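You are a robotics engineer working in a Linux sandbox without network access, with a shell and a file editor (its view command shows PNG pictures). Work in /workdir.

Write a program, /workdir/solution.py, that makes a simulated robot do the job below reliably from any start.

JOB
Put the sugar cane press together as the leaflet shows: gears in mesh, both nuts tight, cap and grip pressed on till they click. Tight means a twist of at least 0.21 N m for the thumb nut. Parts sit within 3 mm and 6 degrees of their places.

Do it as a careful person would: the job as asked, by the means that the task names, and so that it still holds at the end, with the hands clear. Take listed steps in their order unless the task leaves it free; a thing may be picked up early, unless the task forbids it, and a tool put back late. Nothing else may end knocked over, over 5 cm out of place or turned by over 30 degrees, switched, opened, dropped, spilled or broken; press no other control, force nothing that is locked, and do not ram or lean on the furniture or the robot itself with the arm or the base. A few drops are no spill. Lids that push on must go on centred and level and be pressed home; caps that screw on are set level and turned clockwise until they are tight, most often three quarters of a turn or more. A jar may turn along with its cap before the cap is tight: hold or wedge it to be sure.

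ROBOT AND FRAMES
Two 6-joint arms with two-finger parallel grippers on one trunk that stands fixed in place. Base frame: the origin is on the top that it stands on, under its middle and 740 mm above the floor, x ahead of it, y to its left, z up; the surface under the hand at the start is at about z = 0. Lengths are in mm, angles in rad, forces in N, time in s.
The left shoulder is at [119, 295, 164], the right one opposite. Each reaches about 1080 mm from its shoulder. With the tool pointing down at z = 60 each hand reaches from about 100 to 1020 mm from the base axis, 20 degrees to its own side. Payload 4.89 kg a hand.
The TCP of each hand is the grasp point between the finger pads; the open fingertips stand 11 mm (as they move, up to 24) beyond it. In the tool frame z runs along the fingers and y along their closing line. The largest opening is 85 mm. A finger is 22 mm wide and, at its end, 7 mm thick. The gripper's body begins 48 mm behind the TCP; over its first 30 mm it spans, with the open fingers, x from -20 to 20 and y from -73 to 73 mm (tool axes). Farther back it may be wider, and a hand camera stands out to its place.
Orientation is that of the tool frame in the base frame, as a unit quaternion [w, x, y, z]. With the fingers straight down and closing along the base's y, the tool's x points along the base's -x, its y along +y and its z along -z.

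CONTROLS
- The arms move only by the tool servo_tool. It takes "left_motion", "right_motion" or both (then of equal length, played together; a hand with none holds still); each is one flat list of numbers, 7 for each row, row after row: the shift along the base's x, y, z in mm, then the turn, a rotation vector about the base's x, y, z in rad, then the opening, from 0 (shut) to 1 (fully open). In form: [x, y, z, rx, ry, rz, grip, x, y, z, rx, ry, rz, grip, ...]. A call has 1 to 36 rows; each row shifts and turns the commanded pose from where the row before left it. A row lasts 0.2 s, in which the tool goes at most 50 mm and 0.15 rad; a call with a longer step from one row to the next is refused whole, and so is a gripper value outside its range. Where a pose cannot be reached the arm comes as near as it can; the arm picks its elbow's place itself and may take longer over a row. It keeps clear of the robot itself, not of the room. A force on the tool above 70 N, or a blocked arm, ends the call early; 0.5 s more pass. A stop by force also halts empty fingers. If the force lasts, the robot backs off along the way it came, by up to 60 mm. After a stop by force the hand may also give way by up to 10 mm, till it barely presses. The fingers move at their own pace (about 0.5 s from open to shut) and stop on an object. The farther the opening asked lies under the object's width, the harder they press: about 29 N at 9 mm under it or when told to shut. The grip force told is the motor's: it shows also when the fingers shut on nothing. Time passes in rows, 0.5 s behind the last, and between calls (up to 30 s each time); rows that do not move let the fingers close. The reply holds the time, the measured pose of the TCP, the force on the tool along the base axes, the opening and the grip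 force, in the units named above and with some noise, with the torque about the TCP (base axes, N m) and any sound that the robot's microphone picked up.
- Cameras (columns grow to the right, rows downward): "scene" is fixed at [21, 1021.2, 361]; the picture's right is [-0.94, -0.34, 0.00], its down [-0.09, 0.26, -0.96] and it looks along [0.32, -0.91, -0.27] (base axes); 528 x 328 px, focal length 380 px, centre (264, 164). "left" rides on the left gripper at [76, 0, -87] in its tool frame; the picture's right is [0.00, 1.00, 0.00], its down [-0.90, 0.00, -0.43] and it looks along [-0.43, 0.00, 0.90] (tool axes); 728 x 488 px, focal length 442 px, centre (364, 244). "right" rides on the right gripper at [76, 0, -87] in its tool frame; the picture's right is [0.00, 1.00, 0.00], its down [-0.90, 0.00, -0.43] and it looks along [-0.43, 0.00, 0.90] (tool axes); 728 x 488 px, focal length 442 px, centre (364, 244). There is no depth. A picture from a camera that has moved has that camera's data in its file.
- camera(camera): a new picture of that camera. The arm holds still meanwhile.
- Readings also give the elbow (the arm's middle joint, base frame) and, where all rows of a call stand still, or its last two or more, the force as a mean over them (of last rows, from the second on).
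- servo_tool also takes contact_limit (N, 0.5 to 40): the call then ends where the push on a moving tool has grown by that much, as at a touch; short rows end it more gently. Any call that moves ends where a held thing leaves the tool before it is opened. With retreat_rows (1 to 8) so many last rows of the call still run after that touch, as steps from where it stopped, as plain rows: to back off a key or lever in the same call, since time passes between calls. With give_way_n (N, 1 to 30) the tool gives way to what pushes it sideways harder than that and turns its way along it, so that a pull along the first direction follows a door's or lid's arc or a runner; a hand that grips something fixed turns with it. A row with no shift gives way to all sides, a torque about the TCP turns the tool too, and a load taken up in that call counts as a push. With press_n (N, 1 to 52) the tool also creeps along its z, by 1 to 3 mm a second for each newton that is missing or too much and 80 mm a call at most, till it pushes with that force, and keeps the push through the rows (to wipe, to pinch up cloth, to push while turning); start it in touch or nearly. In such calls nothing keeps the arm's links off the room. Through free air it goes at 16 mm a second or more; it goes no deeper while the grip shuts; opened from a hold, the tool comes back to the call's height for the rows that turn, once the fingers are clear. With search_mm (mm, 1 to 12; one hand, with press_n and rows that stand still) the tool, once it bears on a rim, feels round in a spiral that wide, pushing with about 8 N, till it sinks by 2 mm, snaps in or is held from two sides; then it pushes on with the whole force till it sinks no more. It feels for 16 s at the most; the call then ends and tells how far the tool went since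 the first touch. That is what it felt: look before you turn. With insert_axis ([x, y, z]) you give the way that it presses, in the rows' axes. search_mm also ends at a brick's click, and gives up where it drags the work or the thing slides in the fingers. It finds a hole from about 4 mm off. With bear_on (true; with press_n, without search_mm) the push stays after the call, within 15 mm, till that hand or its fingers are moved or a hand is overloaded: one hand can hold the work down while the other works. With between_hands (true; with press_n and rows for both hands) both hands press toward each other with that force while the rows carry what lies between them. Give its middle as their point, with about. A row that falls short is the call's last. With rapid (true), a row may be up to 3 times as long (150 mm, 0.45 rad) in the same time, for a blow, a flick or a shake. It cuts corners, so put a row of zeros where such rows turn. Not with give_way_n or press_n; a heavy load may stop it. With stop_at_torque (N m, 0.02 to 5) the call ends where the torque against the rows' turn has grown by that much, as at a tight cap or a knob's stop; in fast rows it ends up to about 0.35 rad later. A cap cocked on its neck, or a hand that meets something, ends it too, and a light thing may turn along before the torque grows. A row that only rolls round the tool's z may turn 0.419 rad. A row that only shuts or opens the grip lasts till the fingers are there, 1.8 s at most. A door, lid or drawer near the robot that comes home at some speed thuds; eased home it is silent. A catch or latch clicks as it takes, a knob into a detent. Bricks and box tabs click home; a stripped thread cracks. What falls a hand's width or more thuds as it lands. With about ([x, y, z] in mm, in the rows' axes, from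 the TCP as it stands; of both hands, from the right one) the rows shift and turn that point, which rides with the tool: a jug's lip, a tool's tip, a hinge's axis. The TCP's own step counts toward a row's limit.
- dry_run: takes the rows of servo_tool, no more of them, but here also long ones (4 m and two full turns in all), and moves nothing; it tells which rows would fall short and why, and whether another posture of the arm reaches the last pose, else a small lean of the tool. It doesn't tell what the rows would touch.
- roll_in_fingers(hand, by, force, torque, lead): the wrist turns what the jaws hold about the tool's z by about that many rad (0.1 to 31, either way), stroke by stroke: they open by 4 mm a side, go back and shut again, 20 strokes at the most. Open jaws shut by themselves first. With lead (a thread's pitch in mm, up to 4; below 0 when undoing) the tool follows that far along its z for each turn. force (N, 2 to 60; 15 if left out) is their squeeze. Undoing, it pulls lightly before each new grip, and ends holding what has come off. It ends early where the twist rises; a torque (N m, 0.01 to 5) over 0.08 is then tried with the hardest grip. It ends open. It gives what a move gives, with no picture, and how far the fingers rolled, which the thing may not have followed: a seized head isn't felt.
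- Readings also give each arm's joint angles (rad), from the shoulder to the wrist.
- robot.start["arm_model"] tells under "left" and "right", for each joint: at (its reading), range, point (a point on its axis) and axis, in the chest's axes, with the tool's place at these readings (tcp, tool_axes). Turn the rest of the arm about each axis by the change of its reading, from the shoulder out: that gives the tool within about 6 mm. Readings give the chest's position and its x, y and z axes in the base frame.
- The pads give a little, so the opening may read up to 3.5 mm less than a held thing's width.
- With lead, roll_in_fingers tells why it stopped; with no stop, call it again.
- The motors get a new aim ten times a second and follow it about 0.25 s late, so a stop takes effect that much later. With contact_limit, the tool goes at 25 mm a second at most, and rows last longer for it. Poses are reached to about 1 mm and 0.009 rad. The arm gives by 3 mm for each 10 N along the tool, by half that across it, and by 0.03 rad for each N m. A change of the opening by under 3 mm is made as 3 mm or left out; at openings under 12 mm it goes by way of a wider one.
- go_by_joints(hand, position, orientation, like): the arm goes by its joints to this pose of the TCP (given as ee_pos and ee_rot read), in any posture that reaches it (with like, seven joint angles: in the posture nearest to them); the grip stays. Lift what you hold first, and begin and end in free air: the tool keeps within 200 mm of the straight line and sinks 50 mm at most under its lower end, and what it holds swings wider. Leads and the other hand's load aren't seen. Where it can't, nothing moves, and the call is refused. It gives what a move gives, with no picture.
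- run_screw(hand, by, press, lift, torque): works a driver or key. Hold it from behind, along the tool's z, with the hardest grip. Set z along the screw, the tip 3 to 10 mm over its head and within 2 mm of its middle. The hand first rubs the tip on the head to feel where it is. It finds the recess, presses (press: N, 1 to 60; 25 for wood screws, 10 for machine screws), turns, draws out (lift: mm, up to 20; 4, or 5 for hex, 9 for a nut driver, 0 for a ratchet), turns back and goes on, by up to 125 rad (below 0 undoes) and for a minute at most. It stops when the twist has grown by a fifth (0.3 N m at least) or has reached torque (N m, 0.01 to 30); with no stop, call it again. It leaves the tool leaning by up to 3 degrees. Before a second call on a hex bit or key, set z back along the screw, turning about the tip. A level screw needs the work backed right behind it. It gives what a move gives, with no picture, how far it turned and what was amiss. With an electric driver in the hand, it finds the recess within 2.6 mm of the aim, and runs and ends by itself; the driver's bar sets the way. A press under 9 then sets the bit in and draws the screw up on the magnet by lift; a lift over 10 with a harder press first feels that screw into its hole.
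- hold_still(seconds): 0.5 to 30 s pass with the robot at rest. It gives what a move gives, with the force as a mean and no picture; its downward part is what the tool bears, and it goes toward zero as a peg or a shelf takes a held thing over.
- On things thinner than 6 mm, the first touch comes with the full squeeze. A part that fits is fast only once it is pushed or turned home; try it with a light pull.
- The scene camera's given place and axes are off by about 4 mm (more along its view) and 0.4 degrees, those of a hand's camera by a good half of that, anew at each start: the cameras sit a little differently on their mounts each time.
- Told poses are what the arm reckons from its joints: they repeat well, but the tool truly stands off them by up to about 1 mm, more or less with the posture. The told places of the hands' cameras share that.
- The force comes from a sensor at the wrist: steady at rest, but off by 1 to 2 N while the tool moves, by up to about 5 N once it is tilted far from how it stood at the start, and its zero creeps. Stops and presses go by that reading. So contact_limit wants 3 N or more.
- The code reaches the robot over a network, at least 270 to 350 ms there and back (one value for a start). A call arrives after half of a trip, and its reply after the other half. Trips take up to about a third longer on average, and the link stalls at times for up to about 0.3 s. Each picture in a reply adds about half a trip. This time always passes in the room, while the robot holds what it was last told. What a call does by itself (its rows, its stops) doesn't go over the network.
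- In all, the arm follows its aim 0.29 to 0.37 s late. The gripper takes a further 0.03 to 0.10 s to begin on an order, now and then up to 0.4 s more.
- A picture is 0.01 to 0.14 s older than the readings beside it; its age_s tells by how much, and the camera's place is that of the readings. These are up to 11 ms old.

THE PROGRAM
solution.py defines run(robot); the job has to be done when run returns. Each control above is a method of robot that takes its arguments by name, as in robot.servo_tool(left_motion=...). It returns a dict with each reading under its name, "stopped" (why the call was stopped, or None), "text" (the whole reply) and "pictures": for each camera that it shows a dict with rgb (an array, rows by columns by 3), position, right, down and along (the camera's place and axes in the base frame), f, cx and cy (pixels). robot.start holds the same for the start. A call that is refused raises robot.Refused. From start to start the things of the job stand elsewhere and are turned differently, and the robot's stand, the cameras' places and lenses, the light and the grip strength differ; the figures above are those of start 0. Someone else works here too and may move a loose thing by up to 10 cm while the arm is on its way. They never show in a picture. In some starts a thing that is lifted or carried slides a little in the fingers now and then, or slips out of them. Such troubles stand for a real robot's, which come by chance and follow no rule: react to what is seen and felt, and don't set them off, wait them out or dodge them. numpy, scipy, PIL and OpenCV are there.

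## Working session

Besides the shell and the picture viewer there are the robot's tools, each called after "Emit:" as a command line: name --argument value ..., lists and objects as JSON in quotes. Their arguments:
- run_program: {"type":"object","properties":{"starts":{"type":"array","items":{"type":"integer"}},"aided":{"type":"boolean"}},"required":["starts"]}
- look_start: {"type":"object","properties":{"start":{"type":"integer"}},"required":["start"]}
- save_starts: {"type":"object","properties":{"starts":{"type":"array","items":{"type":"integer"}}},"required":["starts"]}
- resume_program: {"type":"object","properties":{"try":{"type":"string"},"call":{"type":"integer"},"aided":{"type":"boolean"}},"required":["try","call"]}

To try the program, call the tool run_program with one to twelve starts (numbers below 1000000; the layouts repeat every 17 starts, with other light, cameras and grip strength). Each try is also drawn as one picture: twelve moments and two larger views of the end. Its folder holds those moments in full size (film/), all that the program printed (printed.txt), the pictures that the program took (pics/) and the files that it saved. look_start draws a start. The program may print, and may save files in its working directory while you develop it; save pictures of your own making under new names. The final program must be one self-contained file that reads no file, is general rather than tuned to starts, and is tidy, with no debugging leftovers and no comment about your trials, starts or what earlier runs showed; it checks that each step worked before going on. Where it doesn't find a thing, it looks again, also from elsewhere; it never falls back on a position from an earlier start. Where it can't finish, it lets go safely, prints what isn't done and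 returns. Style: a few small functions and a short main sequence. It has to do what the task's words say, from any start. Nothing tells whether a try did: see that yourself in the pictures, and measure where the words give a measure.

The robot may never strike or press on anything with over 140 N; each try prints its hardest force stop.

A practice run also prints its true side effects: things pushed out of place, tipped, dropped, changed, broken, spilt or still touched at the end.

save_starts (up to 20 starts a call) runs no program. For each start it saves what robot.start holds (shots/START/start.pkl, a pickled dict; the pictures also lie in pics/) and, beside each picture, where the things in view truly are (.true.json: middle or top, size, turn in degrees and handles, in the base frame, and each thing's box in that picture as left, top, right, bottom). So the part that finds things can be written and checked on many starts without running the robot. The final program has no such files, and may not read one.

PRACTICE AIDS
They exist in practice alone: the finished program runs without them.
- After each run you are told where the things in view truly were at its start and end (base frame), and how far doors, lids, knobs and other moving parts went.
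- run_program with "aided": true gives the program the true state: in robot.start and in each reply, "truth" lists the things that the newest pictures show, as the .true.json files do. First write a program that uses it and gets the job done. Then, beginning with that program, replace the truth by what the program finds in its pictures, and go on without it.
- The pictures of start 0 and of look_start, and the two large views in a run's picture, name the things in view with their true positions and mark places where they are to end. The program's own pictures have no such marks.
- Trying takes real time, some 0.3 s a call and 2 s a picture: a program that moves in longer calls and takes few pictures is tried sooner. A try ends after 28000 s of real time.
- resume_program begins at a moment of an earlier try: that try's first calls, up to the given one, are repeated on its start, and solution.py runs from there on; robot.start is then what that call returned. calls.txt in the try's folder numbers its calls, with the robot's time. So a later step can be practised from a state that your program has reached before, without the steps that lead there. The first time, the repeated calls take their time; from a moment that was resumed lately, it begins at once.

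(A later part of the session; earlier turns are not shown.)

```bash
cd /workdir; cat runs/022_start10/log.txt | cut -c1-300; cat runs/022_start10/calls.txt | tail -5 | cut -c1-200; cat runs/022_start10/printed.txt | tail -5 | cut -c1-300
```

```text
   #89 t=344.5 servo_tool left {} pos=[374.9, 507.9, 50.4] F=[-0.7, 0.0, 0.1] M=[0.01, -0.12, 0.02] open=31.3 |  | ['left_mean force=[-0.66, 0.14, 0.0]', 'right_mean force=[-0.07, 0.6, 0.22]', "left joints allow a turn about the tool's z of=[2.269, -3.665]"]
   #92 t=348.4 servo_tool left {} pos=[375.0, 508.9, 47.8] F=[-0.6, -0.2, -0.4] M=[0.05, -0.09, 0.02] open=31.3 |  | ["left joints allow a turn about the tool's z of=[2.094, -3.84]"]
   #95 t=354.5 servo_tool left {} pos=[375.3, 509.0, 48.0] F=[-0.7, -0.3, 0.0] M=[0.05, -0.1, 0.01] open=31.3 |  | ["left joints allow a turn about the tool's z of=[3.665, -2.443]"]
   #97 t=357.5 servo_tool left {'contact_limit': 8} pos=[375.6, 508.4, 31.4] F=[-0.9, 0.3, 0.3] M=[-0.04, -0.13, 0.02] open=31.3 |  | ["left joints allow a turn about the tool's z of=[3.665, -2.443]"]
   #98 t=358.9 servo_tool left {'contact_limit': 8} pos=[376.0, 509.2, 32.0] F=[-0.6, 0.1, -0.1] M=[-0.01, -0.09, 0.01] open=31.3 |  | ["left joints allow a turn about the tool's z of=[3.665, -2.443]"]
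   #99 t=360.4 servo_tool left {'contact_limit': 8} pos=[375.9, 509.1, 32.0] F=[-0.8, 0.2, -0.2] M=[-0.02, -0.11, 0.02] open=31.3 |  | ["left joints allow a turn about the tool's z of=[3.665, -2.443]"]
   #100 t=364.2 servo_tool left {'contact_limit': 3} pos=[375.3, 508.9, 23.3] F=[-0.7, -0.1, 0.3] M=[0.04, -0.11, 0.03] open=31.3 | touch | ["left joints allow a turn about the tool's z of=[3.665, -2.443]", "stopped in row 15 (left hand)=the force on the tool changed by as much as was asked; the com
   #101 t=366.3 servo_tool left {} pos=[375.3, 508.9, 23.6] F=[-0.5, -0.3, 0.9] M=[0.03, -0.1, 0.0] open=27.3 |  | ['left_mean force=[-0.56, -0.24, 0.7]', 'right_mean force=[-0.05, 0.58, 0.13]', "left joints allow a turn about the tool's z of=[3.665, -2.443]"]
   #102 t=368.0 servo_tool left {} pos=[375.6, 508.9, 24.1] F=[-1.4, -0.4, 3.0] M=[0.0, -0.1, 0.03] open=22.9 |  | ['left_mean force=[-0.92, -0.36, 2.24]', 'right_mean force=[-0.08, 0.56, 0.15]', "left joints allow a turn about the tool's z of=[3.665, -2.443]"]
   #103 t=370.7 servo_tool left {} pos=[375.4, 508.8, 26.3] F=[-0.4, 0.1, -1.1] M=[-0.02, -0.07, 0.0] open=24.4 |  | ["left joints allow a turn about the tool's z of=[3.665, -2.443]"]
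   #104 t=373.0 servo_tool left {} pos=[375.1, 508.6, 48.0] F=[-0.6, -0.4, -0.5] M=[0.05, -0.09, 0.0] open=24.4 |  | ["left joints allow a turn about the tool's z of=[3.665, -2.443]"]
TRY 23.6 0 0 0.59 z23.3 F0.3 o31.3 g0.0 | z23.6 F0.9 o27.3 g0.1 | shut z24.1 F3.0 o22.9 g3.3 | up z26.3 F-1.1 o24.4 g0.0 | z48.0 F-0.5 o24.4 g0.0 | true [376.0, 509.0, 1.0] yaw 75.0 tilt 180
   #106 t=376.6 servo_tool left {'contact_limit': 4} pos=[375.4, 508.7, 24.0] F=[-0.5, -0.1, -0.3] M=[0.02, -0.06, 0.01] open=24.4 |  | ["left joints allow a turn about the tool's z of=[3.665, -2.443]"]
   #107 t=378.2 servo_tool left {} pos=[375.4, 508.7, 24.1] F=[-0.4, -0.5, 0.0] M=[0.08, -0.09, 0.02] open=38.3 |  | ['left_mean force=[-0.39, -0.4, -0.2]', 'right_mean force=[-0.04, 0.56, 0.17]', "left joints allow a turn about the tool's z of=[3.665, -2.443]"]
   #108 t=379.7 servo_tool left {} pos=[375.2, 508.6, 44.4] F=[0.3, 0.1, -0.9] M=[-0.01, 0.03, 0.01] open=38.3 |  | ["left joints allow a turn about the tool's z of=[3.665, -2.443]"]
   #109 t=381.3 servo_tool left {} pos=[375.3, 508.6, 44.3] F=[0.1, -0.2, -0.8] M=[0.02, 0.01, 0.01] open=31.3 |  | ['left_mean force=[0.09, -0.12, -0.83]', 'right_mean force=[-0.07, 0.56, 0.19]', "left joints allow a turn about the tool's z of=[3.665, -2.443]"]
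   #112 t=385.9 servo_tool left {} pos=[375.8, 509.0, 47.4] F=[0.0, -0.9, 0.2] M=[0.14, 0.01, 0.01] open=31.3 |  | ["left joints allow a turn about the tool's z of=[2.443, -3.491]"]
   #115 t=390.3 servo_tool left {} pos=[375.8, 509.2, 47.9] F=[-0.8, -0.1, 0.0] M=[0.03, -0.13, 0.03] open=31.3 |  | ["left joints allow a turn about the tool's z of=[3.491, -2.443]"]
   #117 t=393.1 servo_tool left {'contact_limit': 8} pos=[374.9, 508.9, 31.7] F=[-0.6, -0.1, -0.3] M=[0.02, -0.1, 0.02] open=31.3 |  | ["left joints allow a turn about the tool's z of=[3.491, -2.443]"]
   #118 t=394.6 servo_tool left {'contact_limit': 8} pos=[374.8, 508.9, 31.7] F=[-0.5, -0.2, -0.2] M=[0.03, -0.08, 0.03] open=31.3 |  | ["left joints allow a turn about the tool's z of=[3.491, -2.443]"]
   #119 t=396.1 servo_tool left {'contact_limit': 8} pos=[376.0, 509.4, 31.7] F=[-0.5, -0.3, -0.3] M=[0.04, -0.1, 0.02] open=31.3 |  | ["left joints allow a turn about the tool's z of=[3.491, -2.443]"]
   #120 t=397.5 servo_tool left {'contact_limit': 8} pos=[374.8, 509.1, 32.9] F=[-0.6, -0.4, -0.6] M=[0.06, -0.08, 0.01] open=31.3 |  | ["left joints allow a turn about the tool's z of=[3.491, -2.443]"]
   #121 t=398.9 servo_tool left {'contact_limit': 8} pos=[375.2, 509.0, 31.8] F=[-0.7, 0.0, -0.6] M=[0.03, -0.1, 0.0] open=31.3 |  | ["left joints allow a turn about the tool's z of=[3.491, -2.443]"]
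   #122 t=402.4 servo_tool left {'contact_limit': 3} pos=[375.8, 509.3, 23.1] F=[-0.1, -0.5, 0.3] M=[0.09, -0.03, 0.02] open=31.3 | touch | ["left joints allow a turn about the tool's z of=[3.491, -2.443]", "stopped in row 13 (left hand)=the force on the tool changed by as much as was asked; the com
   #123 t=404.0 servo_tool left {} pos=[375.8, 509.3, 23.4] F=[-0.3, -0.3, 1.1] M=[0.05, -0.07, 0.02] open=27.3 |  | ['left_mean force=[-0.31, -0.31, 1.08]', 'right_mean force=[-0.01, 0.6, 0.13]', "left joints allow a turn about the tool's z of=[3.491, -2.443]"]
   #124 t=405.4 servo_tool left {} pos=[375.8, 509.3, 23.6] F=[-0.3, -0.2, 0.4] M=[0.03, 0.0, 0.02] open=23.2 |  | ['left_mean force=[-0.3, -0.22, 0.84]', 'right_mean force=[0.01, 0.58, 0.12]', "left joints allow a turn about the tool's z of=[3.491, -2.443]"]
   #125 t=407.5 servo_tool left {} pos=[375.8, 509.2, 26.5] F=[-0.1, -0.4, -0.7] M=[0.06, -0.01, 0.0] open=23.2 |  | ["left joints allow a turn about the tool's z of=[3.491, -2.443]"]
   #126 t=409.7 servo_tool left {} pos=[375.6, 508.9, 48.2] F=[-0.5, -0.3, -1.0] M=[0.05, -0.08, 0.0] open=23.2 |  | ["left joints allow a turn about the tool's z of=[3.491, -2.443]"]
TRY 23.2 0 0 0.59 z23.1 F0.3 o31.3 g0.0 | z23.4 F1.1 o27.3 g0.2 | shut z23.6 F0.4 o23.2 g0.0 | up z26.5 F-0.7 o23.2 g0.0 | z48.2 F-1.0 o23.2 g0.0 | true [376.0, 509.0, 1.0] yaw 74.0 tilt 180
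   #128 t=413.4 servo_tool left {'contact_limit': 4} pos=[375.8, 509.5, 24.3] F=[-0.3, -0.2, 0.6] M=[0.02, -0.05, 0.03] open=23.2 |  | ["left joints allow a turn about the tool's z of=[3.491, -2.443]"]
   #129 t=415.1 servo_tool left {} pos=[375.8, 509.5, 24.3] F=[-0.4, -0.2, 0.3] M=[0.03, -0.07, 0.03] open=38.3 |  | ['left_mean force=[-0.32, -0.14, 0.38]', 'right_mean force=[0.04, 0.64, 0.18]', "left joints allow a turn about the tool's z of=[3.491, -2.443]"]
   #130 t=416.5 servo_tool left {} pos=[375.7, 509.2, 44.2] F=[-0.5, -0.4, -0.8] M=[0.07, -0.08, 0.03] open=38.3 |  | ["left joints allow a turn about the tool's z of=[3.491, -2.443]"]
   #131 t=418.2 servo_tool left {} pos=[375.7, 509.2, 44.1] F=[-0.5, -0.3, -0.8] M=[0.07, -0.07, 0.02] open=31.3 |  | ['left_mean force=[-0.64, -0.39, -0.9]', 'right_mean force=[0.01, 0.62, 0.17]', "left joints allow a turn about the tool's z of=[3.491, -2.443]"]
   #134 t=422.9 servo_tool left {} pos=[375.7, 509.0, 47.7] F=[-0.5, -0.2, 0.1] M=[0.02, -0.08, 0.02] open=31.3 |  | ["left joints allow a turn about the tool's z of=[2.443, -3.665]"]
   #137 t=427.3 servo_tool left {} pos=[374.8, 508.7, 47.7] F=[-0.5, -0.5, -0.1] M=[0.07, -0.08, 0.02] open=31.3 |  | ["left joints allow a turn about the tool's z of=[3.316, -2.618]"]
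   #139 t=430.1 servo_tool left {'contact_limit': 8} pos=[375.7, 509.4, 31.9] F=[0.0, -0.1, 0.1] M=[0.03, 0.0, 0.03] open=31.3 |  | ["left joints allow a turn about the tool's z of=[3.316, -2.618]"]
   #140 t=431.6 servo_tool left {'contact_limit': 8} pos=[375.7, 509.4, 31.9] F=[0.0, -0.1, 0.0] M=[0.02, 0.0, 0.02] open=31.3 |  | ["left joints allow a turn about the tool's z of=[3.316, -2.618]"]
   #141 t=433.1 servo_tool left {'contact_limit': 8} pos=[376.0, 508.4, 31.6] F=[-0.4, 0.0, -0.2] M=[0.01, -0.04, 0.03] open=31.3 |  | ["left joints allow a turn about the tool's z of=[3.316, -2.618]"]
   #142 t=434.5 servo_tool left {'contact_limit': 8} pos=[375.1, 508.8, 32.4] F=[-0.4, 0.0, -0.1] M=[0.01, -0.07, 0.02] open=31.3 |  | ["left joints allow a turn about the tool's z of=[3.316, -2.618]"]
   #143 t=438.3 servo_tool left {'contact_limit': 3} pos=[374.9, 508.7, 23.2] F=[0.0, 0.1, 0.7] M=[0.03, -0.02, 0.02] open=31.3 | touch | ["left joints allow a turn about the tool's z of=[3.316, -2.618]", "stopped in row 15 (left hand)=the force on the tool changed by as much as was asked; the comma
   #144 t=439.9 servo_tool left {} pos=[374.9, 508.8, 23.6] F=[0.3, 0.1, 0.8] M=[0.05, 0.0, 0.01] open=26.4 |  | ['left_mean force=[-0.14, -0.08, 0.97]', 'right_mean force=[-0.07, 0.67, 0.12]', "left joints allow a turn about the tool's z of=[3.316, -2.618]"]
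   #145 t=441.4 servo_tool left {} pos=[374.7, 508.7, 24.4] F=[-0.9, -0.4, 2.5] M=[0.05, -0.04, 0.02] open=23.2 |  | ['left_mean force=[-0.98, -0.13, 2.2]', 'right_mean force=[-0.05, 0.71, 0.15]', "left joints allow a turn about the tool's z of=[3.316, -2.618]"]
   #146 t=443.4 servo_tool left {} pos=[374.7, 508.8, 26.3] F=[-0.8, -0.3, -0.5] M=[0.05, -0.11, 0.01] open=22.3 |  | ["left joints allow a turn about the tool's z of=[3.316, -2.618]"]
   #147 t=445.6 servo_tool left {} pos=[374.5, 508.5, 48.6] F=[0.1, -0.3, -0.8] M=[0.05, 0.0, 0.01] open=22.3 |  | ["left joints allow a turn about the tool's z of=[3.316, -2.618]"]
TRY 22.6 0 0 0.61 z23.2 F0.7 o31.3 g0.0 | z23.6 F0.8 o26.4 g0.0 | shut z24.4 F2.5 o23.2 g2.3 | up z26.3 F-0.5 o22.3 g0.1 | z48.6 F-0.8 o22.3 g0.0 | true [375.0, 509.0, 1.0] yaw 73.0 tilt 180
   #149 t=449.2 servo_tool left {'contact_limit': 4} pos=[374.8, 508.9, 24.8] F=[-1.0, -0.4, 2.0] M=[0.02, -0.06, 0.02] open=22.9 |  | ["left joints allow a turn about the tool's z of=[3.316, -2.618]"]
   #150 t=450.9 servo_tool left {} pos=[374.9, 508.9, 23.5] F=[-0.4, -0.3, -0.1] M=[0.04, -0.07, 0.03] open=38.3 |  | ['left_mean force=[-0.55, -0.17, 0.38]', 'right_mean force=[-0.07, 0.66, 0.09]', "left joints allow a turn about the tool's z of=[3.316, -2.618]"]
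   #151 t=452.4 servo_tool left {} pos=[374.7, 509.0, 44.2] F=[-0.4, -0.2, -0.8] M=[0.03, -0.06, 0.01] open=38.3 |  | ["left joints allow a turn about the tool's z of=[3.316, -2.618]"]
   #152 t=454.0 servo_tool left {} pos=[374.7, 509.0, 44.1] F=[-0.1, -0.2, -0.9] M=[0.02, -0.01, 0.01] open=31.6 |  | ['left_mean force=[-0.3, -0.24, -0.78]', 'right_mean force=[-0.06, 0.7, 0.11]', "left joints allow a turn about the tool's z of=[3.316, -2.618]"]
   #155 t=458.6 servo_tool left {} pos=[375.6, 509.4, 48.0] F=[-0.1, -0.2, 0.4] M=[0.03, -0.01, 0.03] open=31.6 |  | ["left joints allow a turn about the tool's z of=[2.269, -3.665]"]
   #158 t=463.0 servo_tool left {} pos=[375.6, 509.3, 47.2] F=[-0.5, -0.6, 0.0] M=[0.08, -0.08, 0.02] open=31.6 |  | ["left joints allow a turn about the tool's z of=[3.316, -2.618]"]
   #160 t=465.8 servo_tool left {'contact_limit': 8} pos=[375.2, 509.0, 32.2] F=[-0.1, -0.6, 0.0] M=[0.09, -0.03, 0.02] open=31.6 |  | ["left joints allow a turn about the tool's z of=[3.316, -2.618]"]
   #161 t=467.2 servo_tool left {'contact_limit': 8} pos=[375.0, 509.2, 31.6] F=[-0.2, -0.2, 0.2] M=[0.02, -0.02, 0.02] open=31.6 |  | ["left joints allow a turn about the tool's z of=[3.316, -2.618]"]
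   #162 t=471.1 servo_tool left {'contact_limit': 3} pos=[375.0, 508.9, 23.2] F=[-0.3, -0.3, 0.3] M=[0.07, -0.07, 0.02] open=31.6 | touch | ["left joints allow a turn about the tool's z of=[3.316, -2.618]", "stopped in row 15 (left hand)=the force on the tool changed by as much as was asked; the com
   #163 t=472.9 servo_tool left {} pos=[375.1, 508.9, 23.5] F=[-0.4, -0.3, 1.4] M=[0.04, -0.08, 0.03] open=26.4 |  | ['left_mean force=[-0.53, -0.51, 1.35]', 'right_mean force=[-0.09, 0.68, 0.1]', "left joints allow a turn about the tool's z of=[3.316, -2.618]"]
   #164 t=474.3 servo_tool left {} pos=[375.1, 508.9, 23.5] F=[-1.7, -1.5, 6.2] M=[0.06, -0.08, 0.03] open=26.4 |  | ["left joints allow a turn about the tool's z of=[3.316, -2.618]"]
   #165 t=476.0 servo_tool left {} pos=[375.2, 509.0, 23.7] F=[-1.2, -0.9, 6.3] M=[0.03, -0.04, 0.02] open=23.5 |  | ['left_mean force=[-1.32, -1.02, 6.39]', 'right_mean force=[-0.06, 0.68, 0.07]', "left joints allow a turn about the tool's z of=[3.316, -2.618]"]
   #166 t=478.4 servo_tool left {} pos=[375.1, 509.0, 25.5] F=[-0.1, -0.1, -0.6] M=[0.0, -0.03, 0.02] open=23.5 |  | ["left joints allow a turn about the tool's z of=[3.316, -2.618]"]
   #167 t=480.7 servo_tool left {} pos=[375.2, 509.0, 47.7] F=[-0.3, -0.4, -0.7] M=[0.05, -0.04, 0.0] open=23.5 |  | ["left joints allow a turn about the tool's z of=[3.316, -2.618]"]
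TRY 23.2 2 0 0.58 z23.2 F0.3 o31.6 g0.1 | z23.5 F1.4 o26.4 g0.1 | z23.5 F6.2 o26.4 g0.4 | shut z23.7 F6.3 o23.5 g8.0 | up z25.5 F-0.6 o23.5 g8.0 | z47.7 F-0.7 o23.5 g8.2 | true [375.0, 509.0, 25.0] yaw 72.0 tilt 180
   #169 t=484.3 servo_tool left {'contact_limit': 4} pos=[375.4, 509.2, 23.9] F=[-0.1, -0.6, 0.3] M=[0.07, -0.02, 0.03] open=23.5 |  | ["left joints allow a turn about the tool's z of=[3.316, -2.618]"]
   #170 t=485.9 servo_tool left {} pos=[375.5, 509.2, 23.9] F=[-0.3, -0.5, 0.2] M=[0.06, -0.06, 0.03] open=38.0 |  | ['left_mean force=[-0.22, -0.43, 0.11]', 'right_mean force=[-0.14, 0.66, -0.01]', "left joints allow a turn about the tool's z of=[3.316, -2.618]"]
   #171 t=487.4 servo_tool left {} pos=[375.1, 508.9, 43.5] F=[-0.3, -0.4, -0.7] M=[0.05, -0.04, 0.01] open=38.0 |  | ["left joints allow a turn about the tool's z of=[3.316, -2.618]"]
   #172 t=488.9 servo_tool left {} pos=[375.1, 508.9, 43.4] F=[0.1, -0.2, -0.9] M=[0.02, 0.02, 0.01] open=30.7 |  | ['left_mean force=[-0.19, -0.4, -0.7]', 'right_mean force=[-0.16, 0.67, -0.01]', "left joints allow a turn about the tool's z of=[3.316, -2.618]"]
   #175 t=493.5 servo_tool left {} pos=[375.2, 509.1, 47.7] F=[-0.2, -0.1, 0.0] M=[0.01, -0.02, 0.04] open=30.7 |  | ["left joints allow a turn about the tool's z of=[2.269, -3.84]"]
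   #178 t=497.9 servo_tool left {} pos=[374.8, 509.1, 47.7] F=[-0.3, 0.0, -0.2] M=[0.0, -0.05, 0.03] open=30.7 |  | ["left joints allow a turn about the tool's z of=[3.142, -2.793]"]
   #180 t=500.8 servo_tool left {'contact_limit': 8} pos=[374.6, 509.2, 32.4] F=[-0.3, -0.2, -0.1] M=[0.03, -0.04, 0.04] open=30.7 |  | ["left joints allow a turn about the tool's z of=[3.142, -2.793]"]
   #181 t=502.2 servo_tool left {'contact_limit': 8} pos=[375.7, 509.4, 31.9] F=[-0.2, 0.0, -0.1] M=[0.0, -0.03, 0.02] open=30.7 |  | ["left joints allow a turn about the tool's z of=[3.142, -2.793]"]
   #182 t=503.8 servo_tool left {'contact_limit': 8} pos=[374.6, 509.1, 31.6] F=[-0.3, -0.2, -0.3] M=[0.03, -0.05, 0.02] open=30.7 |  | ["left joints allow a turn about the tool's z of=[3.142, -2.793]"]
   #183 t=505.3 servo_tool left {'contact_limit': 8} pos=[375.5, 509.5, 32.4] F=[-0.3, 0.1, -0.2] M=[-0.02, -0.04, 0.02] open=30.7 |  | ["left joints allow a turn about the tool's z of=[3.142, -2.793]"]
< truncated lines 71-148 >
...pen=38.0 |  | ["left joints allow a turn about the tool's z of=[2.793, -3.142]"]
   #282 t=680.3 servo_tool left {} pos=[374.8, 512.6, 45.9] F=[-0.4, -0.3, -1.6] M=[-0.01, 0.05, 0.01] open=30.7 |  | ['left_mean force=[-0.38, -0.51, -1.35]', 'right_mean force=[-0.1, 0.69, -0.12]', "left joints allow a turn about the tool's z of=[2.793, -3.142]"]
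   #285 t=684.6 servo_tool left {} pos=[372.2, 510.3, 47.4] F=[0.1, -0.2, 0.3] M=[0.02, 0.0, 0.02] open=30.7 |  | ["left joints allow a turn about the tool's z of=[3.665, -2.269]"]
   #288 t=689.1 servo_tool left {} pos=[371.2, 510.0, 48.0] F=[0.2, 0.0, 0.1] M=[0.0, 0.03, 0.02] open=30.7 |  | ["left joints allow a turn about the tool's z of=[2.618, -3.316]"]
   #290 t=691.9 servo_tool left {'contact_limit': 8} pos=[367.0, 509.4, 34.0] F=[0.1, -0.4, -0.3] M=[0.06, 0.01, 0.02] open=30.7 |  | ["left joints allow a turn about the tool's z of=[2.793, -3.316]"]
   #291 t=693.4 servo_tool left {'contact_limit': 8} pos=[367.9, 509.8, 34.1] F=[0.1, -0.3, -0.5] M=[0.04, 0.03, 0.02] open=30.7 |  | ["left joints allow a turn about the tool's z of=[2.793, -3.316]"]
   #292 t=694.8 servo_tool left {'contact_limit': 8} pos=[367.3, 508.9, 33.9] F=[-0.1, -0.2, -0.5] M=[0.04, 0.0, 0.03] open=30.7 |  | ["left joints allow a turn about the tool's z of=[2.793, -3.316]"]
   #293 t=696.3 servo_tool left {'contact_limit': 8} pos=[368.3, 509.0, 34.1] F=[-0.3, -0.2, -0.4] M=[0.04, -0.03, 0.04] open=30.7 |  | ["left joints allow a turn about the tool's z of=[2.793, -3.316]"]
   #294 t=697.7 servo_tool left {'contact_limit': 8} pos=[367.6, 509.7, 34.6] F=[0.0, -0.6, -0.8] M=[0.08, 0.02, 0.01] open=30.7 |  | ["left joints allow a turn about the tool's z of=[2.793, -3.316]"]
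   #295 t=701.4 servo_tool left {'contact_limit': 3} pos=[367.5, 510.0, 25.5] F=[-0.5, -0.7, 0.2] M=[0.08, -0.06, 0.02] open=30.7 | touch | ["left joints allow a turn about the tool's z of=[2.793, -3.316]", "stopped in row 14 (left hand)=the force on the tool changed by as much as was asked; the com
   #296 t=702.8 servo_tool left {} pos=[367.5, 510.2, 25.8] F=[-0.2, 0.0, 0.7] M=[0.08, -0.06, 0.02] open=26.7 |  | ['left_mean force=[-0.43, -0.42, 0.57]', 'right_mean force=[-0.06, 0.73, -0.05]', "left joints allow a turn about the tool's z of=[2.793, -3.316]"]
   #297 t=704.2 servo_tool left {} pos=[367.5, 510.2, 26.0] F=[-0.5, -0.8, 0.6] M=[0.14, -0.05, 0.0] open=22.9 |  | ['left_mean force=[-0.61, -0.61, 0.61]', 'right_mean force=[-0.1, 0.7, -0.05]', "left joints allow a turn about the tool's z of=[2.793, -3.316]"]
   #298 t=706.3 servo_tool left {} pos=[367.6, 510.2, 28.4] F=[-0.7, -0.5, -0.7] M=[0.07, -0.07, 0.01] open=22.9 |  | ["left joints allow a turn about the tool's z of=[2.793, -3.316]"]
   #299 t=708.5 servo_tool left {} pos=[367.0, 509.7, 50.8] F=[-0.2, -0.7, -1.2] M=[0.06, 0.0, 0.0] open=22.9 |  | ["left joints allow a turn about the tool's z of=[2.793, -3.316]"]
TRY 23.2 0 0.25 0.65 z25.5 F0.2 o30.7 g0.0 | z25.8 F0.7 o26.7 g0.0 | shut z26.0 F0.6 o22.9 g0.3 | up z28.4 F-0.7 o22.9 g0.0 | z50.8 F-1.2 o22.9 g0.0 | true [369.0, 510.0, 1.0] yaw 78.0 tilt 180
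   #301 t=712.1 servo_tool left {'contact_limit': 4} pos=[367.1, 509.8, 26.5] F=[-0.7, -0.6, -0.2] M=[0.09, -0.09, 0.02] open=22.9 |  | ["left joints allow a turn about the tool's z of=[2.793, -3.316]"]
   #302 t=713.7 servo_tool left {} pos=[367.1, 509.8, 26.5] F=[-0.6, -0.9, -0.2] M=[0.13, -0.09, 0.0] open=38.0 |  | ['left_mean force=[-0.66, -0.63, -0.26]', 'right_mean force=[-0.03, 0.7, -0.04]', "left joints allow a turn about the tool's z of=[2.793, -3.316]"]
   #303 t=715.1 servo_tool left {} pos=[367.0, 509.7, 46.1] F=[-0.4, -0.4, -1.1] M=[0.04, -0.02, 0.01] open=38.0 |  | ["left joints allow a turn about the tool's z of=[2.793, -3.316]"]
   #304 t=716.7 servo_tool left {} pos=[367.1, 509.7, 46.0] F=[-0.6, -0.6, -1.2] M=[0.07, -0.04, 0.01] open=30.7 |  | ['left_mean force=[-0.37, -0.56, -1.13]', 'right_mean force=[-0.04, 0.69, -0.03]', "left joints allow a turn about the tool's z of=[2.793, -3.316]"]
   #307 t=721.0 servo_tool left {} pos=[369.3, 509.5, 47.5] F=[0.3, -0.5, 0.0] M=[0.1, 0.03, 0.02] open=30.7 |  | ["left joints allow a turn about the tool's z of=[3.665, -2.443]"]
   #310 t=725.4 servo_tool left {} pos=[369.3, 510.4, 47.4] F=[0.1, -0.4, 0.3] M=[0.06, 0.0, 0.02] open=30.7 |  | ["left joints allow a turn about the tool's z of=[2.618, -3.316]"]
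   #312 t=729.0 servo_tool left {'contact_limit': 8} pos=[379.6, 513.9, 31.7] F=[-1.0, -1.1, -1.3] M=[0.08, 0.02, -0.06] open=30.7 |  | ["left joints allow a turn about the tool's z of=[2.793, -3.142]"]
   #313 t=730.4 servo_tool left {'contact_limit': 8} pos=[379.6, 515.4, 31.4] F=[-0.9, -1.3, -1.0] M=[0.09, 0.01, -0.09] open=30.7 |  | ["left joints allow a turn about the tool's z of=[2.793, -3.142]"]
   #314 t=731.9 servo_tool left {'contact_limit': 8} pos=[379.8, 514.4, 31.3] F=[-1.1, -1.2, -0.8] M=[0.1, -0.03, -0.07] open=30.7 |  | ["left joints allow a turn about the tool's z of=[2.793, -3.142]"]
   #315 t=735.3 servo_tool left {'contact_limit': 3} pos=[379.6, 514.2, 24.0] F=[-1.3, -0.9, -0.1] M=[0.07, -0.09, -0.01] open=30.7 | touch | ["left joints allow a turn about the tool's z of=[2.793, -3.142]", "stopped in row 12 (left hand)=the force on the tool changed by as much as was asked; the c
   #316 t=737.0 servo_tool left {} pos=[379.7, 514.1, 24.2] F=[-1.2, -1.3, 0.4] M=[0.05, -0.06, -0.01] open=26.1 |  | ['left_mean force=[-1.19, -1.27, 0.17]', 'right_mean force=[0.01, 0.64, -0.06]', "left joints allow a turn about the tool's z of=[2.793, -3.142]"]
   #317 t=738.4 servo_tool left {} pos=[379.7, 514.1, 24.2] F=[-1.7, -1.6, 3.1] M=[0.06, 0.0, -0.06] open=26.1 |  | ["left joints allow a turn about the tool's z of=[2.793, -3.142]"]
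   #318 t=740.7 servo_tool left {} pos=[380.4, 514.5, 24.2] F=[0.4, -0.5, 2.0] M=[0.06, 0.01, -0.02] open=23.5 |  | ['left_mean force=[-0.33, -0.9, 2.79]', 'right_mean force=[0.0, 0.64, -0.05]', "left joints allow a turn about the tool's z of=[2.793, -3.142]"]
   #319 t=742.9 servo_tool left {} pos=[379.6, 514.3, 27.0] F=[-1.2, -1.1, -1.2] M=[0.08, -0.02, -0.03] open=23.5 |  | ["left joints allow a turn about the tool's z of=[2.793, -3.142]"]
   #320 t=745.2 servo_tool left {} pos=[379.7, 514.3, 48.9] F=[-1.3, -1.0, -1.7] M=[0.05, 0.02, -0.04] open=23.5 |  | ["left joints allow a turn about the tool's z of=[2.793, -3.142]"]
TRY 22.6 1 0.8 0.60 z24.0 F-0.1 o30.7 g0.0 | z24.2 F0.4 o26.1 g0.3 | z24.2 F3.1 o26.1 g0.0 | shut z24.2 F2.0 o23.5 g0.1 | up z27.0 F-1.2 o23.5 g0.0 | z48.9 F-1.7 o23.5 g0.1 | 
   #322 t=748.9 servo_tool left {'contact_limit': 4} pos=[379.6, 514.2, 24.5] F=[-1.6, -1.0, -0.8] M=[0.08, -0.08, -0.01] open=23.5 |  | ["left joints allow a turn about the tool's z of=[2.793, -3.142]"]
   #323 t=750.5 servo_tool left {} pos=[379.6, 514.2, 24.5] F=[-1.6, -1.2, -0.8] M=[0.1, -0.09, -0.03] open=37.7 |  | ['left_mean force=[-1.57, -1.12, -0.98]', 'right_mean force=[0.06, 0.68, -0.07]', "left joints allow a turn about the tool's z of=[2.793, -3.142]"]
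   #324 t=751.9 servo_tool left {} pos=[379.8, 514.4, 44.6] F=[-1.3, -1.5, -1.3] M=[0.11, 0.0, -0.08] open=37.7 |  | ["left joints allow a turn about the tool's z of=[2.793, -3.142]"]
   #325 t=753.8 servo_tool left {} pos=[379.8, 514.4, 44.5] F=[-1.4, -1.3, -1.4] M=[0.09, 0.0, -0.06] open=30.7 |  | ['left_mean force=[-1.34, -1.2, -1.39]', 'right_mean force=[0.07, 0.67, -0.06]', "left joints allow a turn about the tool's z of=[2.793, -3.142]"]
   #328 t=758.7 servo_tool left {} pos=[368.8, 510.9, 47.2] F=[-0.5, -0.7, 0.5] M=[0.1, -0.07, 0.02] open=30.7 |  | ["left joints allow a turn about the tool's z of=[3.491, -2.443]"]
   #331 t=763.1 servo_tool left {} pos=[368.0, 510.6, 47.8] F=[-0.1, -0.5, 0.3] M=[0.07, -0.02, 0.04] open=30.7 |  | ["left joints allow a turn about the tool's z of=[2.443, -3.491]"]
   #333 t=766.0 servo_tool left {'contact_limit': 8} pos=[367.1, 510.2, 32.1] F=[0.4, -0.8, -0.1] M=[0.13, 0.05, 0.01] open=30.7 |  | ["left joints allow a turn about the tool's z of=[2.443, -3.491]"]
   #334 t=767.4 servo_tool left {'contact_limit': 8} pos=[368.1, 510.6, 32.2] F=[0.3, -1.0, -0.4] M=[0.15, 0.03, 0.04] open=30.7 |  | ["left joints allow a turn about the tool's z of=[2.443, -3.491]"]
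   #335 t=768.9 servo_tool left {'contact_limit': 8} pos=[368.1, 510.5, 32.2] F=[0.2, -0.9, -0.1] M=[0.13, 0.01, 0.03] open=30.7 |  | ["left joints allow a turn about the tool's z of=[2.443, -3.491]"]
   #336 t=772.4 servo_tool left {'contact_limit': 3} pos=[368.2, 510.7, 23.1] F=[-0.3, -0.7, 0.3] M=[0.1, -0.05, 0.03] open=30.7 | touch | ["left joints allow a turn about the tool's z of=[2.443, -3.491]", "stopped in row 13 (left hand)=the force on the tool changed by as much as was asked; the comm
   #337 t=773.8 servo_tool left {} pos=[368.2, 510.7, 23.4] F=[-0.1, -0.7, 1.4] M=[0.1, -0.03, 0.03] open=27.5 |  | ['left_mean force=[-0.2, -0.74, 1.32]', 'right_mean force=[0.05, 0.74, -0.09]', "left joints allow a turn about the tool's z of=[2.443, -3.491]"]
   #338 t=775.2 servo_tool left {} pos=[368.2, 510.8, 23.3] F=[-0.7, -1.3, 3.5] M=[0.13, 0.0, 0.03] open=27.5 |  | ["left joints allow a turn about the tool's z of=[2.443, -3.491]"]
   #339 t=776.8 servo_tool left {} pos=[368.4, 510.6, 24.3] F=[-0.5, -1.3, 6.2] M=[0.04, 0.02, 0.0] open=22.9 |  | ['left_mean force=[-0.64, -1.3, 5.48]', 'right_mean force=[0.06, 0.75, -0.13]', "left joints allow a turn about the tool's z of=[2.443, -3.491]"]
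   #340 t=779.1 servo_tool left {} pos=[368.2, 510.7, 25.6] F=[-0.2, -0.6, -0.2] M=[0.08, -0.03, 0.02] open=24.9 |  | ["left joints allow a turn about the tool's z of=[2.443, -3.491]"]
   #341 t=781.4 servo_tool left {} pos=[368.1, 511.1, 48.4] F=[-0.6, -0.3, -0.8] M=[0.06, -0.1, 0.01] open=24.9 |  | ["left joints allow a turn about the tool's z of=[2.443, -3.491]"]
TRY 23.6 1 0 0.56 z23.1 F0.3 o30.7 g0.1 | z23.4 F1.4 o27.5 g0.0 | z23.3 F3.5 o27.5 g0.1 | shut z24.3 F6.2 o22.9 g5.3 | up z25.6 F-0.2 o24.9 g0.1 | z48.4 F-0.8 o24.9 g0.1 | true [368.0, 510.0, 1.0] yaw 79.0 tilt 180
   #343 t=784.9 servo_tool left {'contact_limit': 4} pos=[368.0, 511.1, 23.9] F=[-0.1, -0.4, -0.2] M=[0.06, -0.03, 0.02] open=24.9 |  | ["left joints allow a turn about the tool's z of=[2.443, -3.491]"]
   #344 t=786.6 servo_tool left {} pos=[368.0, 511.1, 23.8] F=[-0.2, -0.5, -0.1] M=[0.07, -0.03, 0.03] open=37.7 |  | ['left_mean force=[-0.06, -0.68, -0.13]', 'right_mean force=[0.04, 0.81, -0.11]', "left joints allow a turn about the tool's z of=[2.443, -3.491]"]
   #345 t=788.0 servo_tool left {} pos=[368.0, 510.8, 43.8] F=[-0.5, -1.0, -0.5] M=[0.14, -0.09, 0.01] open=37.7 |  | ["left joints allow a turn about the tool's z of=[2.443, -3.491]"]
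   #346 t=789.5 servo_tool left {} pos=[368.0, 510.7, 43.8] F=[-0.3, -0.8, -0.7] M=[0.12, -0.06, 0.01] open=30.7 |  | ['left_mean force=[-0.3, -0.99, -0.55]', 'right_mean force=[0.03, 0.84, -0.12]', "left joints allow a turn about the tool's z of=[2.443, -3.491]"]
   #349 t=793.6 servo_tool left {} pos=[368.1, 510.8, 48.1] F=[-0.2, -1.1, 0.5] M=[0.15, -0.03, 0.04] open=30.7 |  | ["left joints allow a turn about the tool's z of=[3.316, -2.618]"]
   #352 t=798.0 servo_tool left {} pos=[368.3, 510.8, 47.6] F=[-0.5, -0.9, 0.0] M=[0.13, -0.08, 0.02] open=30.7 |  | ["left joints allow a turn about the tool's z of=[2.443, -3.665]"]
   #354 t=800.8 servo_tool left {'contact_limit': 8} pos=[367.4, 510.5, 32.1] F=[0.1, -0.9, 0.1] M=[0.12, 0.01, 0.02] open=30.7 |  | ["left joints allow a turn about the tool's z of=[2.443, -3.665]"]
   #355 t=802.2 servo_tool left {'contact_limit': 8} pos=[367.5, 511.5, 32.2] F=[0.1, -1.1, 0.0] M=[0.16, 0.01, 0.03] open=30.7 |  | ["left joints allow a turn about the tool's z of=[2.443, -3.665]"]
   #356 t=803.6 servo_tool left {'contact_limit': 8} pos=[368.5, 510.7, 31.1] F=[0.1, -0.7, 0.1] M=[0.1, 0.01, 0.02] open=30.7 |  | ["left joints allow a turn about the tool's z of=[2.443, -3.665]"]
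   #357 t=805.0 servo_tool left {'contact_limit': 8} pos=[367.4, 511.4, 32.1] F=[0.0, -0.7, -0.5] M=[0.1, -0.01, 0.02] open=30.7 |  | ["left joints allow a turn about the tool's z of=[2.443, -3.665]"]
   #358 t=806.5 servo_tool left {'contact_limit': 8} pos=[367.6, 510.4, 32.1] F=[-0.1, -0.5, -0.2] M=[0.06, -0.02, 0.02] open=30.7 |  | ["left joints allow a turn about the tool's z of=[2.443, -3.665]"]
   #359 t=807.9 servo_tool left {'contact_limit': 8} pos=[367.5, 510.4, 32.1] F=[-0.1, -0.3, -0.5] M=[0.03, -0.01, 0.02] open=30.7 |  | ["left joints allow a turn about the tool's z of=[2.443, -3.665]"]
   #360 t=811.6 servo_tool left {'contact_limit': 3} pos=[367.5, 511.1, 23.4] F=[0.0, -0.9, 0.4] M=[0.12, -0.01, 0.02] open=30.7 | touch | ["left joints allow a turn about the tool's z of=[2.443, -3.665]", "stopped in row 15 (left hand)=the force on the tool changed by as much as was asked; the comm
   #361 t=813.1 servo_tool left {} pos=[367.6, 511.2, 23.7] F=[-0.2, -0.6, 0.8] M=[0.08, -0.05, 0.02] open=26.7 |  | ['left_mean force=[-0.3, -0.73, 0.93]', 'right_mean force=[0.0, 0.87, -0.18]', "left joints allow a turn about the tool's z of=[2.443, -3.665]"]
   #362 t=814.5 servo_tool left {} pos=[367.6, 511.2, 23.7] F=[-1.1, -0.9, 3.0] M=[0.05, -0.07, 0.03] open=26.7 |  | ["left joints allow a turn about the tool's z of=[2.443, -3.665]"]
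   #363 t=816.2 servo_tool left {} pos=[367.7, 511.2, 23.9] F=[-0.4, -0.9, 3.1] M=[0.04, -0.03, 0.02] open=22.9 |  | ['left_mean force=[-0.49, -0.93, 3.84]', 'right_mean force=[0.03, 0.87, -0.18]', "left joints allow a turn about the tool's z of=[2.443, -3.665]"]
   #364 t=818.4 servo_tool left {} pos=[367.6, 511.1, 26.5] F=[-0.4, -0.7, -0.4] M=[0.1, -0.06, 0.03] open=22.9 |  | ["left joints allow a turn about the tool's z of=[2.443, -3.665]"]
   #365 t=820.7 servo_tool left {} pos=[367.3, 510.9, 48.2] F=[-0.2, -0.8, -0.5] M=[0.1, -0.05, 0.01] open=22.9 |  | ["left joints allow a turn about the tool's z of=[2.443, -3.665]"]
TRY 23.2 1 0 0.58 z23.4 F0.4 o30.7 g0.1 | z23.7 F0.8 o26.7 g0.2 | z23.7 F3.0 o26.7 g0.1 | shut z23.9 F3.1 o22.9 g5.3 | up z26.5 F-0.4 o22.9 g5.6 | z48.2 F-0.5 o22.9 g5.5 | true [367.0, 511.0, 26.0] yaw 79.0 tilt 180
   #367 t=824.4 servo_tool left {'contact_limit': 4} pos=[367.3, 510.9, 24.4] F=[-0.1, -0.7, 0.1] M=[0.1, -0.02, 0.02] open=22.9 |  | ["left joints allow a turn about the tool's z of=[2.443, -3.665]"]
   #368 t=826.0 servo_tool left {} pos=[367.3, 510.8, 24.3] F=[-0.1, -0.6, 0.1] M=[0.09, -0.02, 0.02] open=38.3 |  | ['left_mean force=[-0.2, -0.76, 0.04]', 'right_mean force=[0.0, 0.93, -0.19]', "left joints allow a turn about the tool's z of=[2.443, -3.665]"]
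   #369 t=827.4 servo_tool left {} pos=[367.4, 510.9, 44.4] F=[-0.6, -0.8, -1.1] M=[0.1, -0.09, 0.01] open=38.3 |  | ["left joints allow a turn about the tool's z of=[2.443, -3.665]"]
455 820.7 s servo_tool
456 821.1 s camera
457 824.4 s servo_tool
458 826.0 s servo_tool
459 827.4 s servo_tool
```

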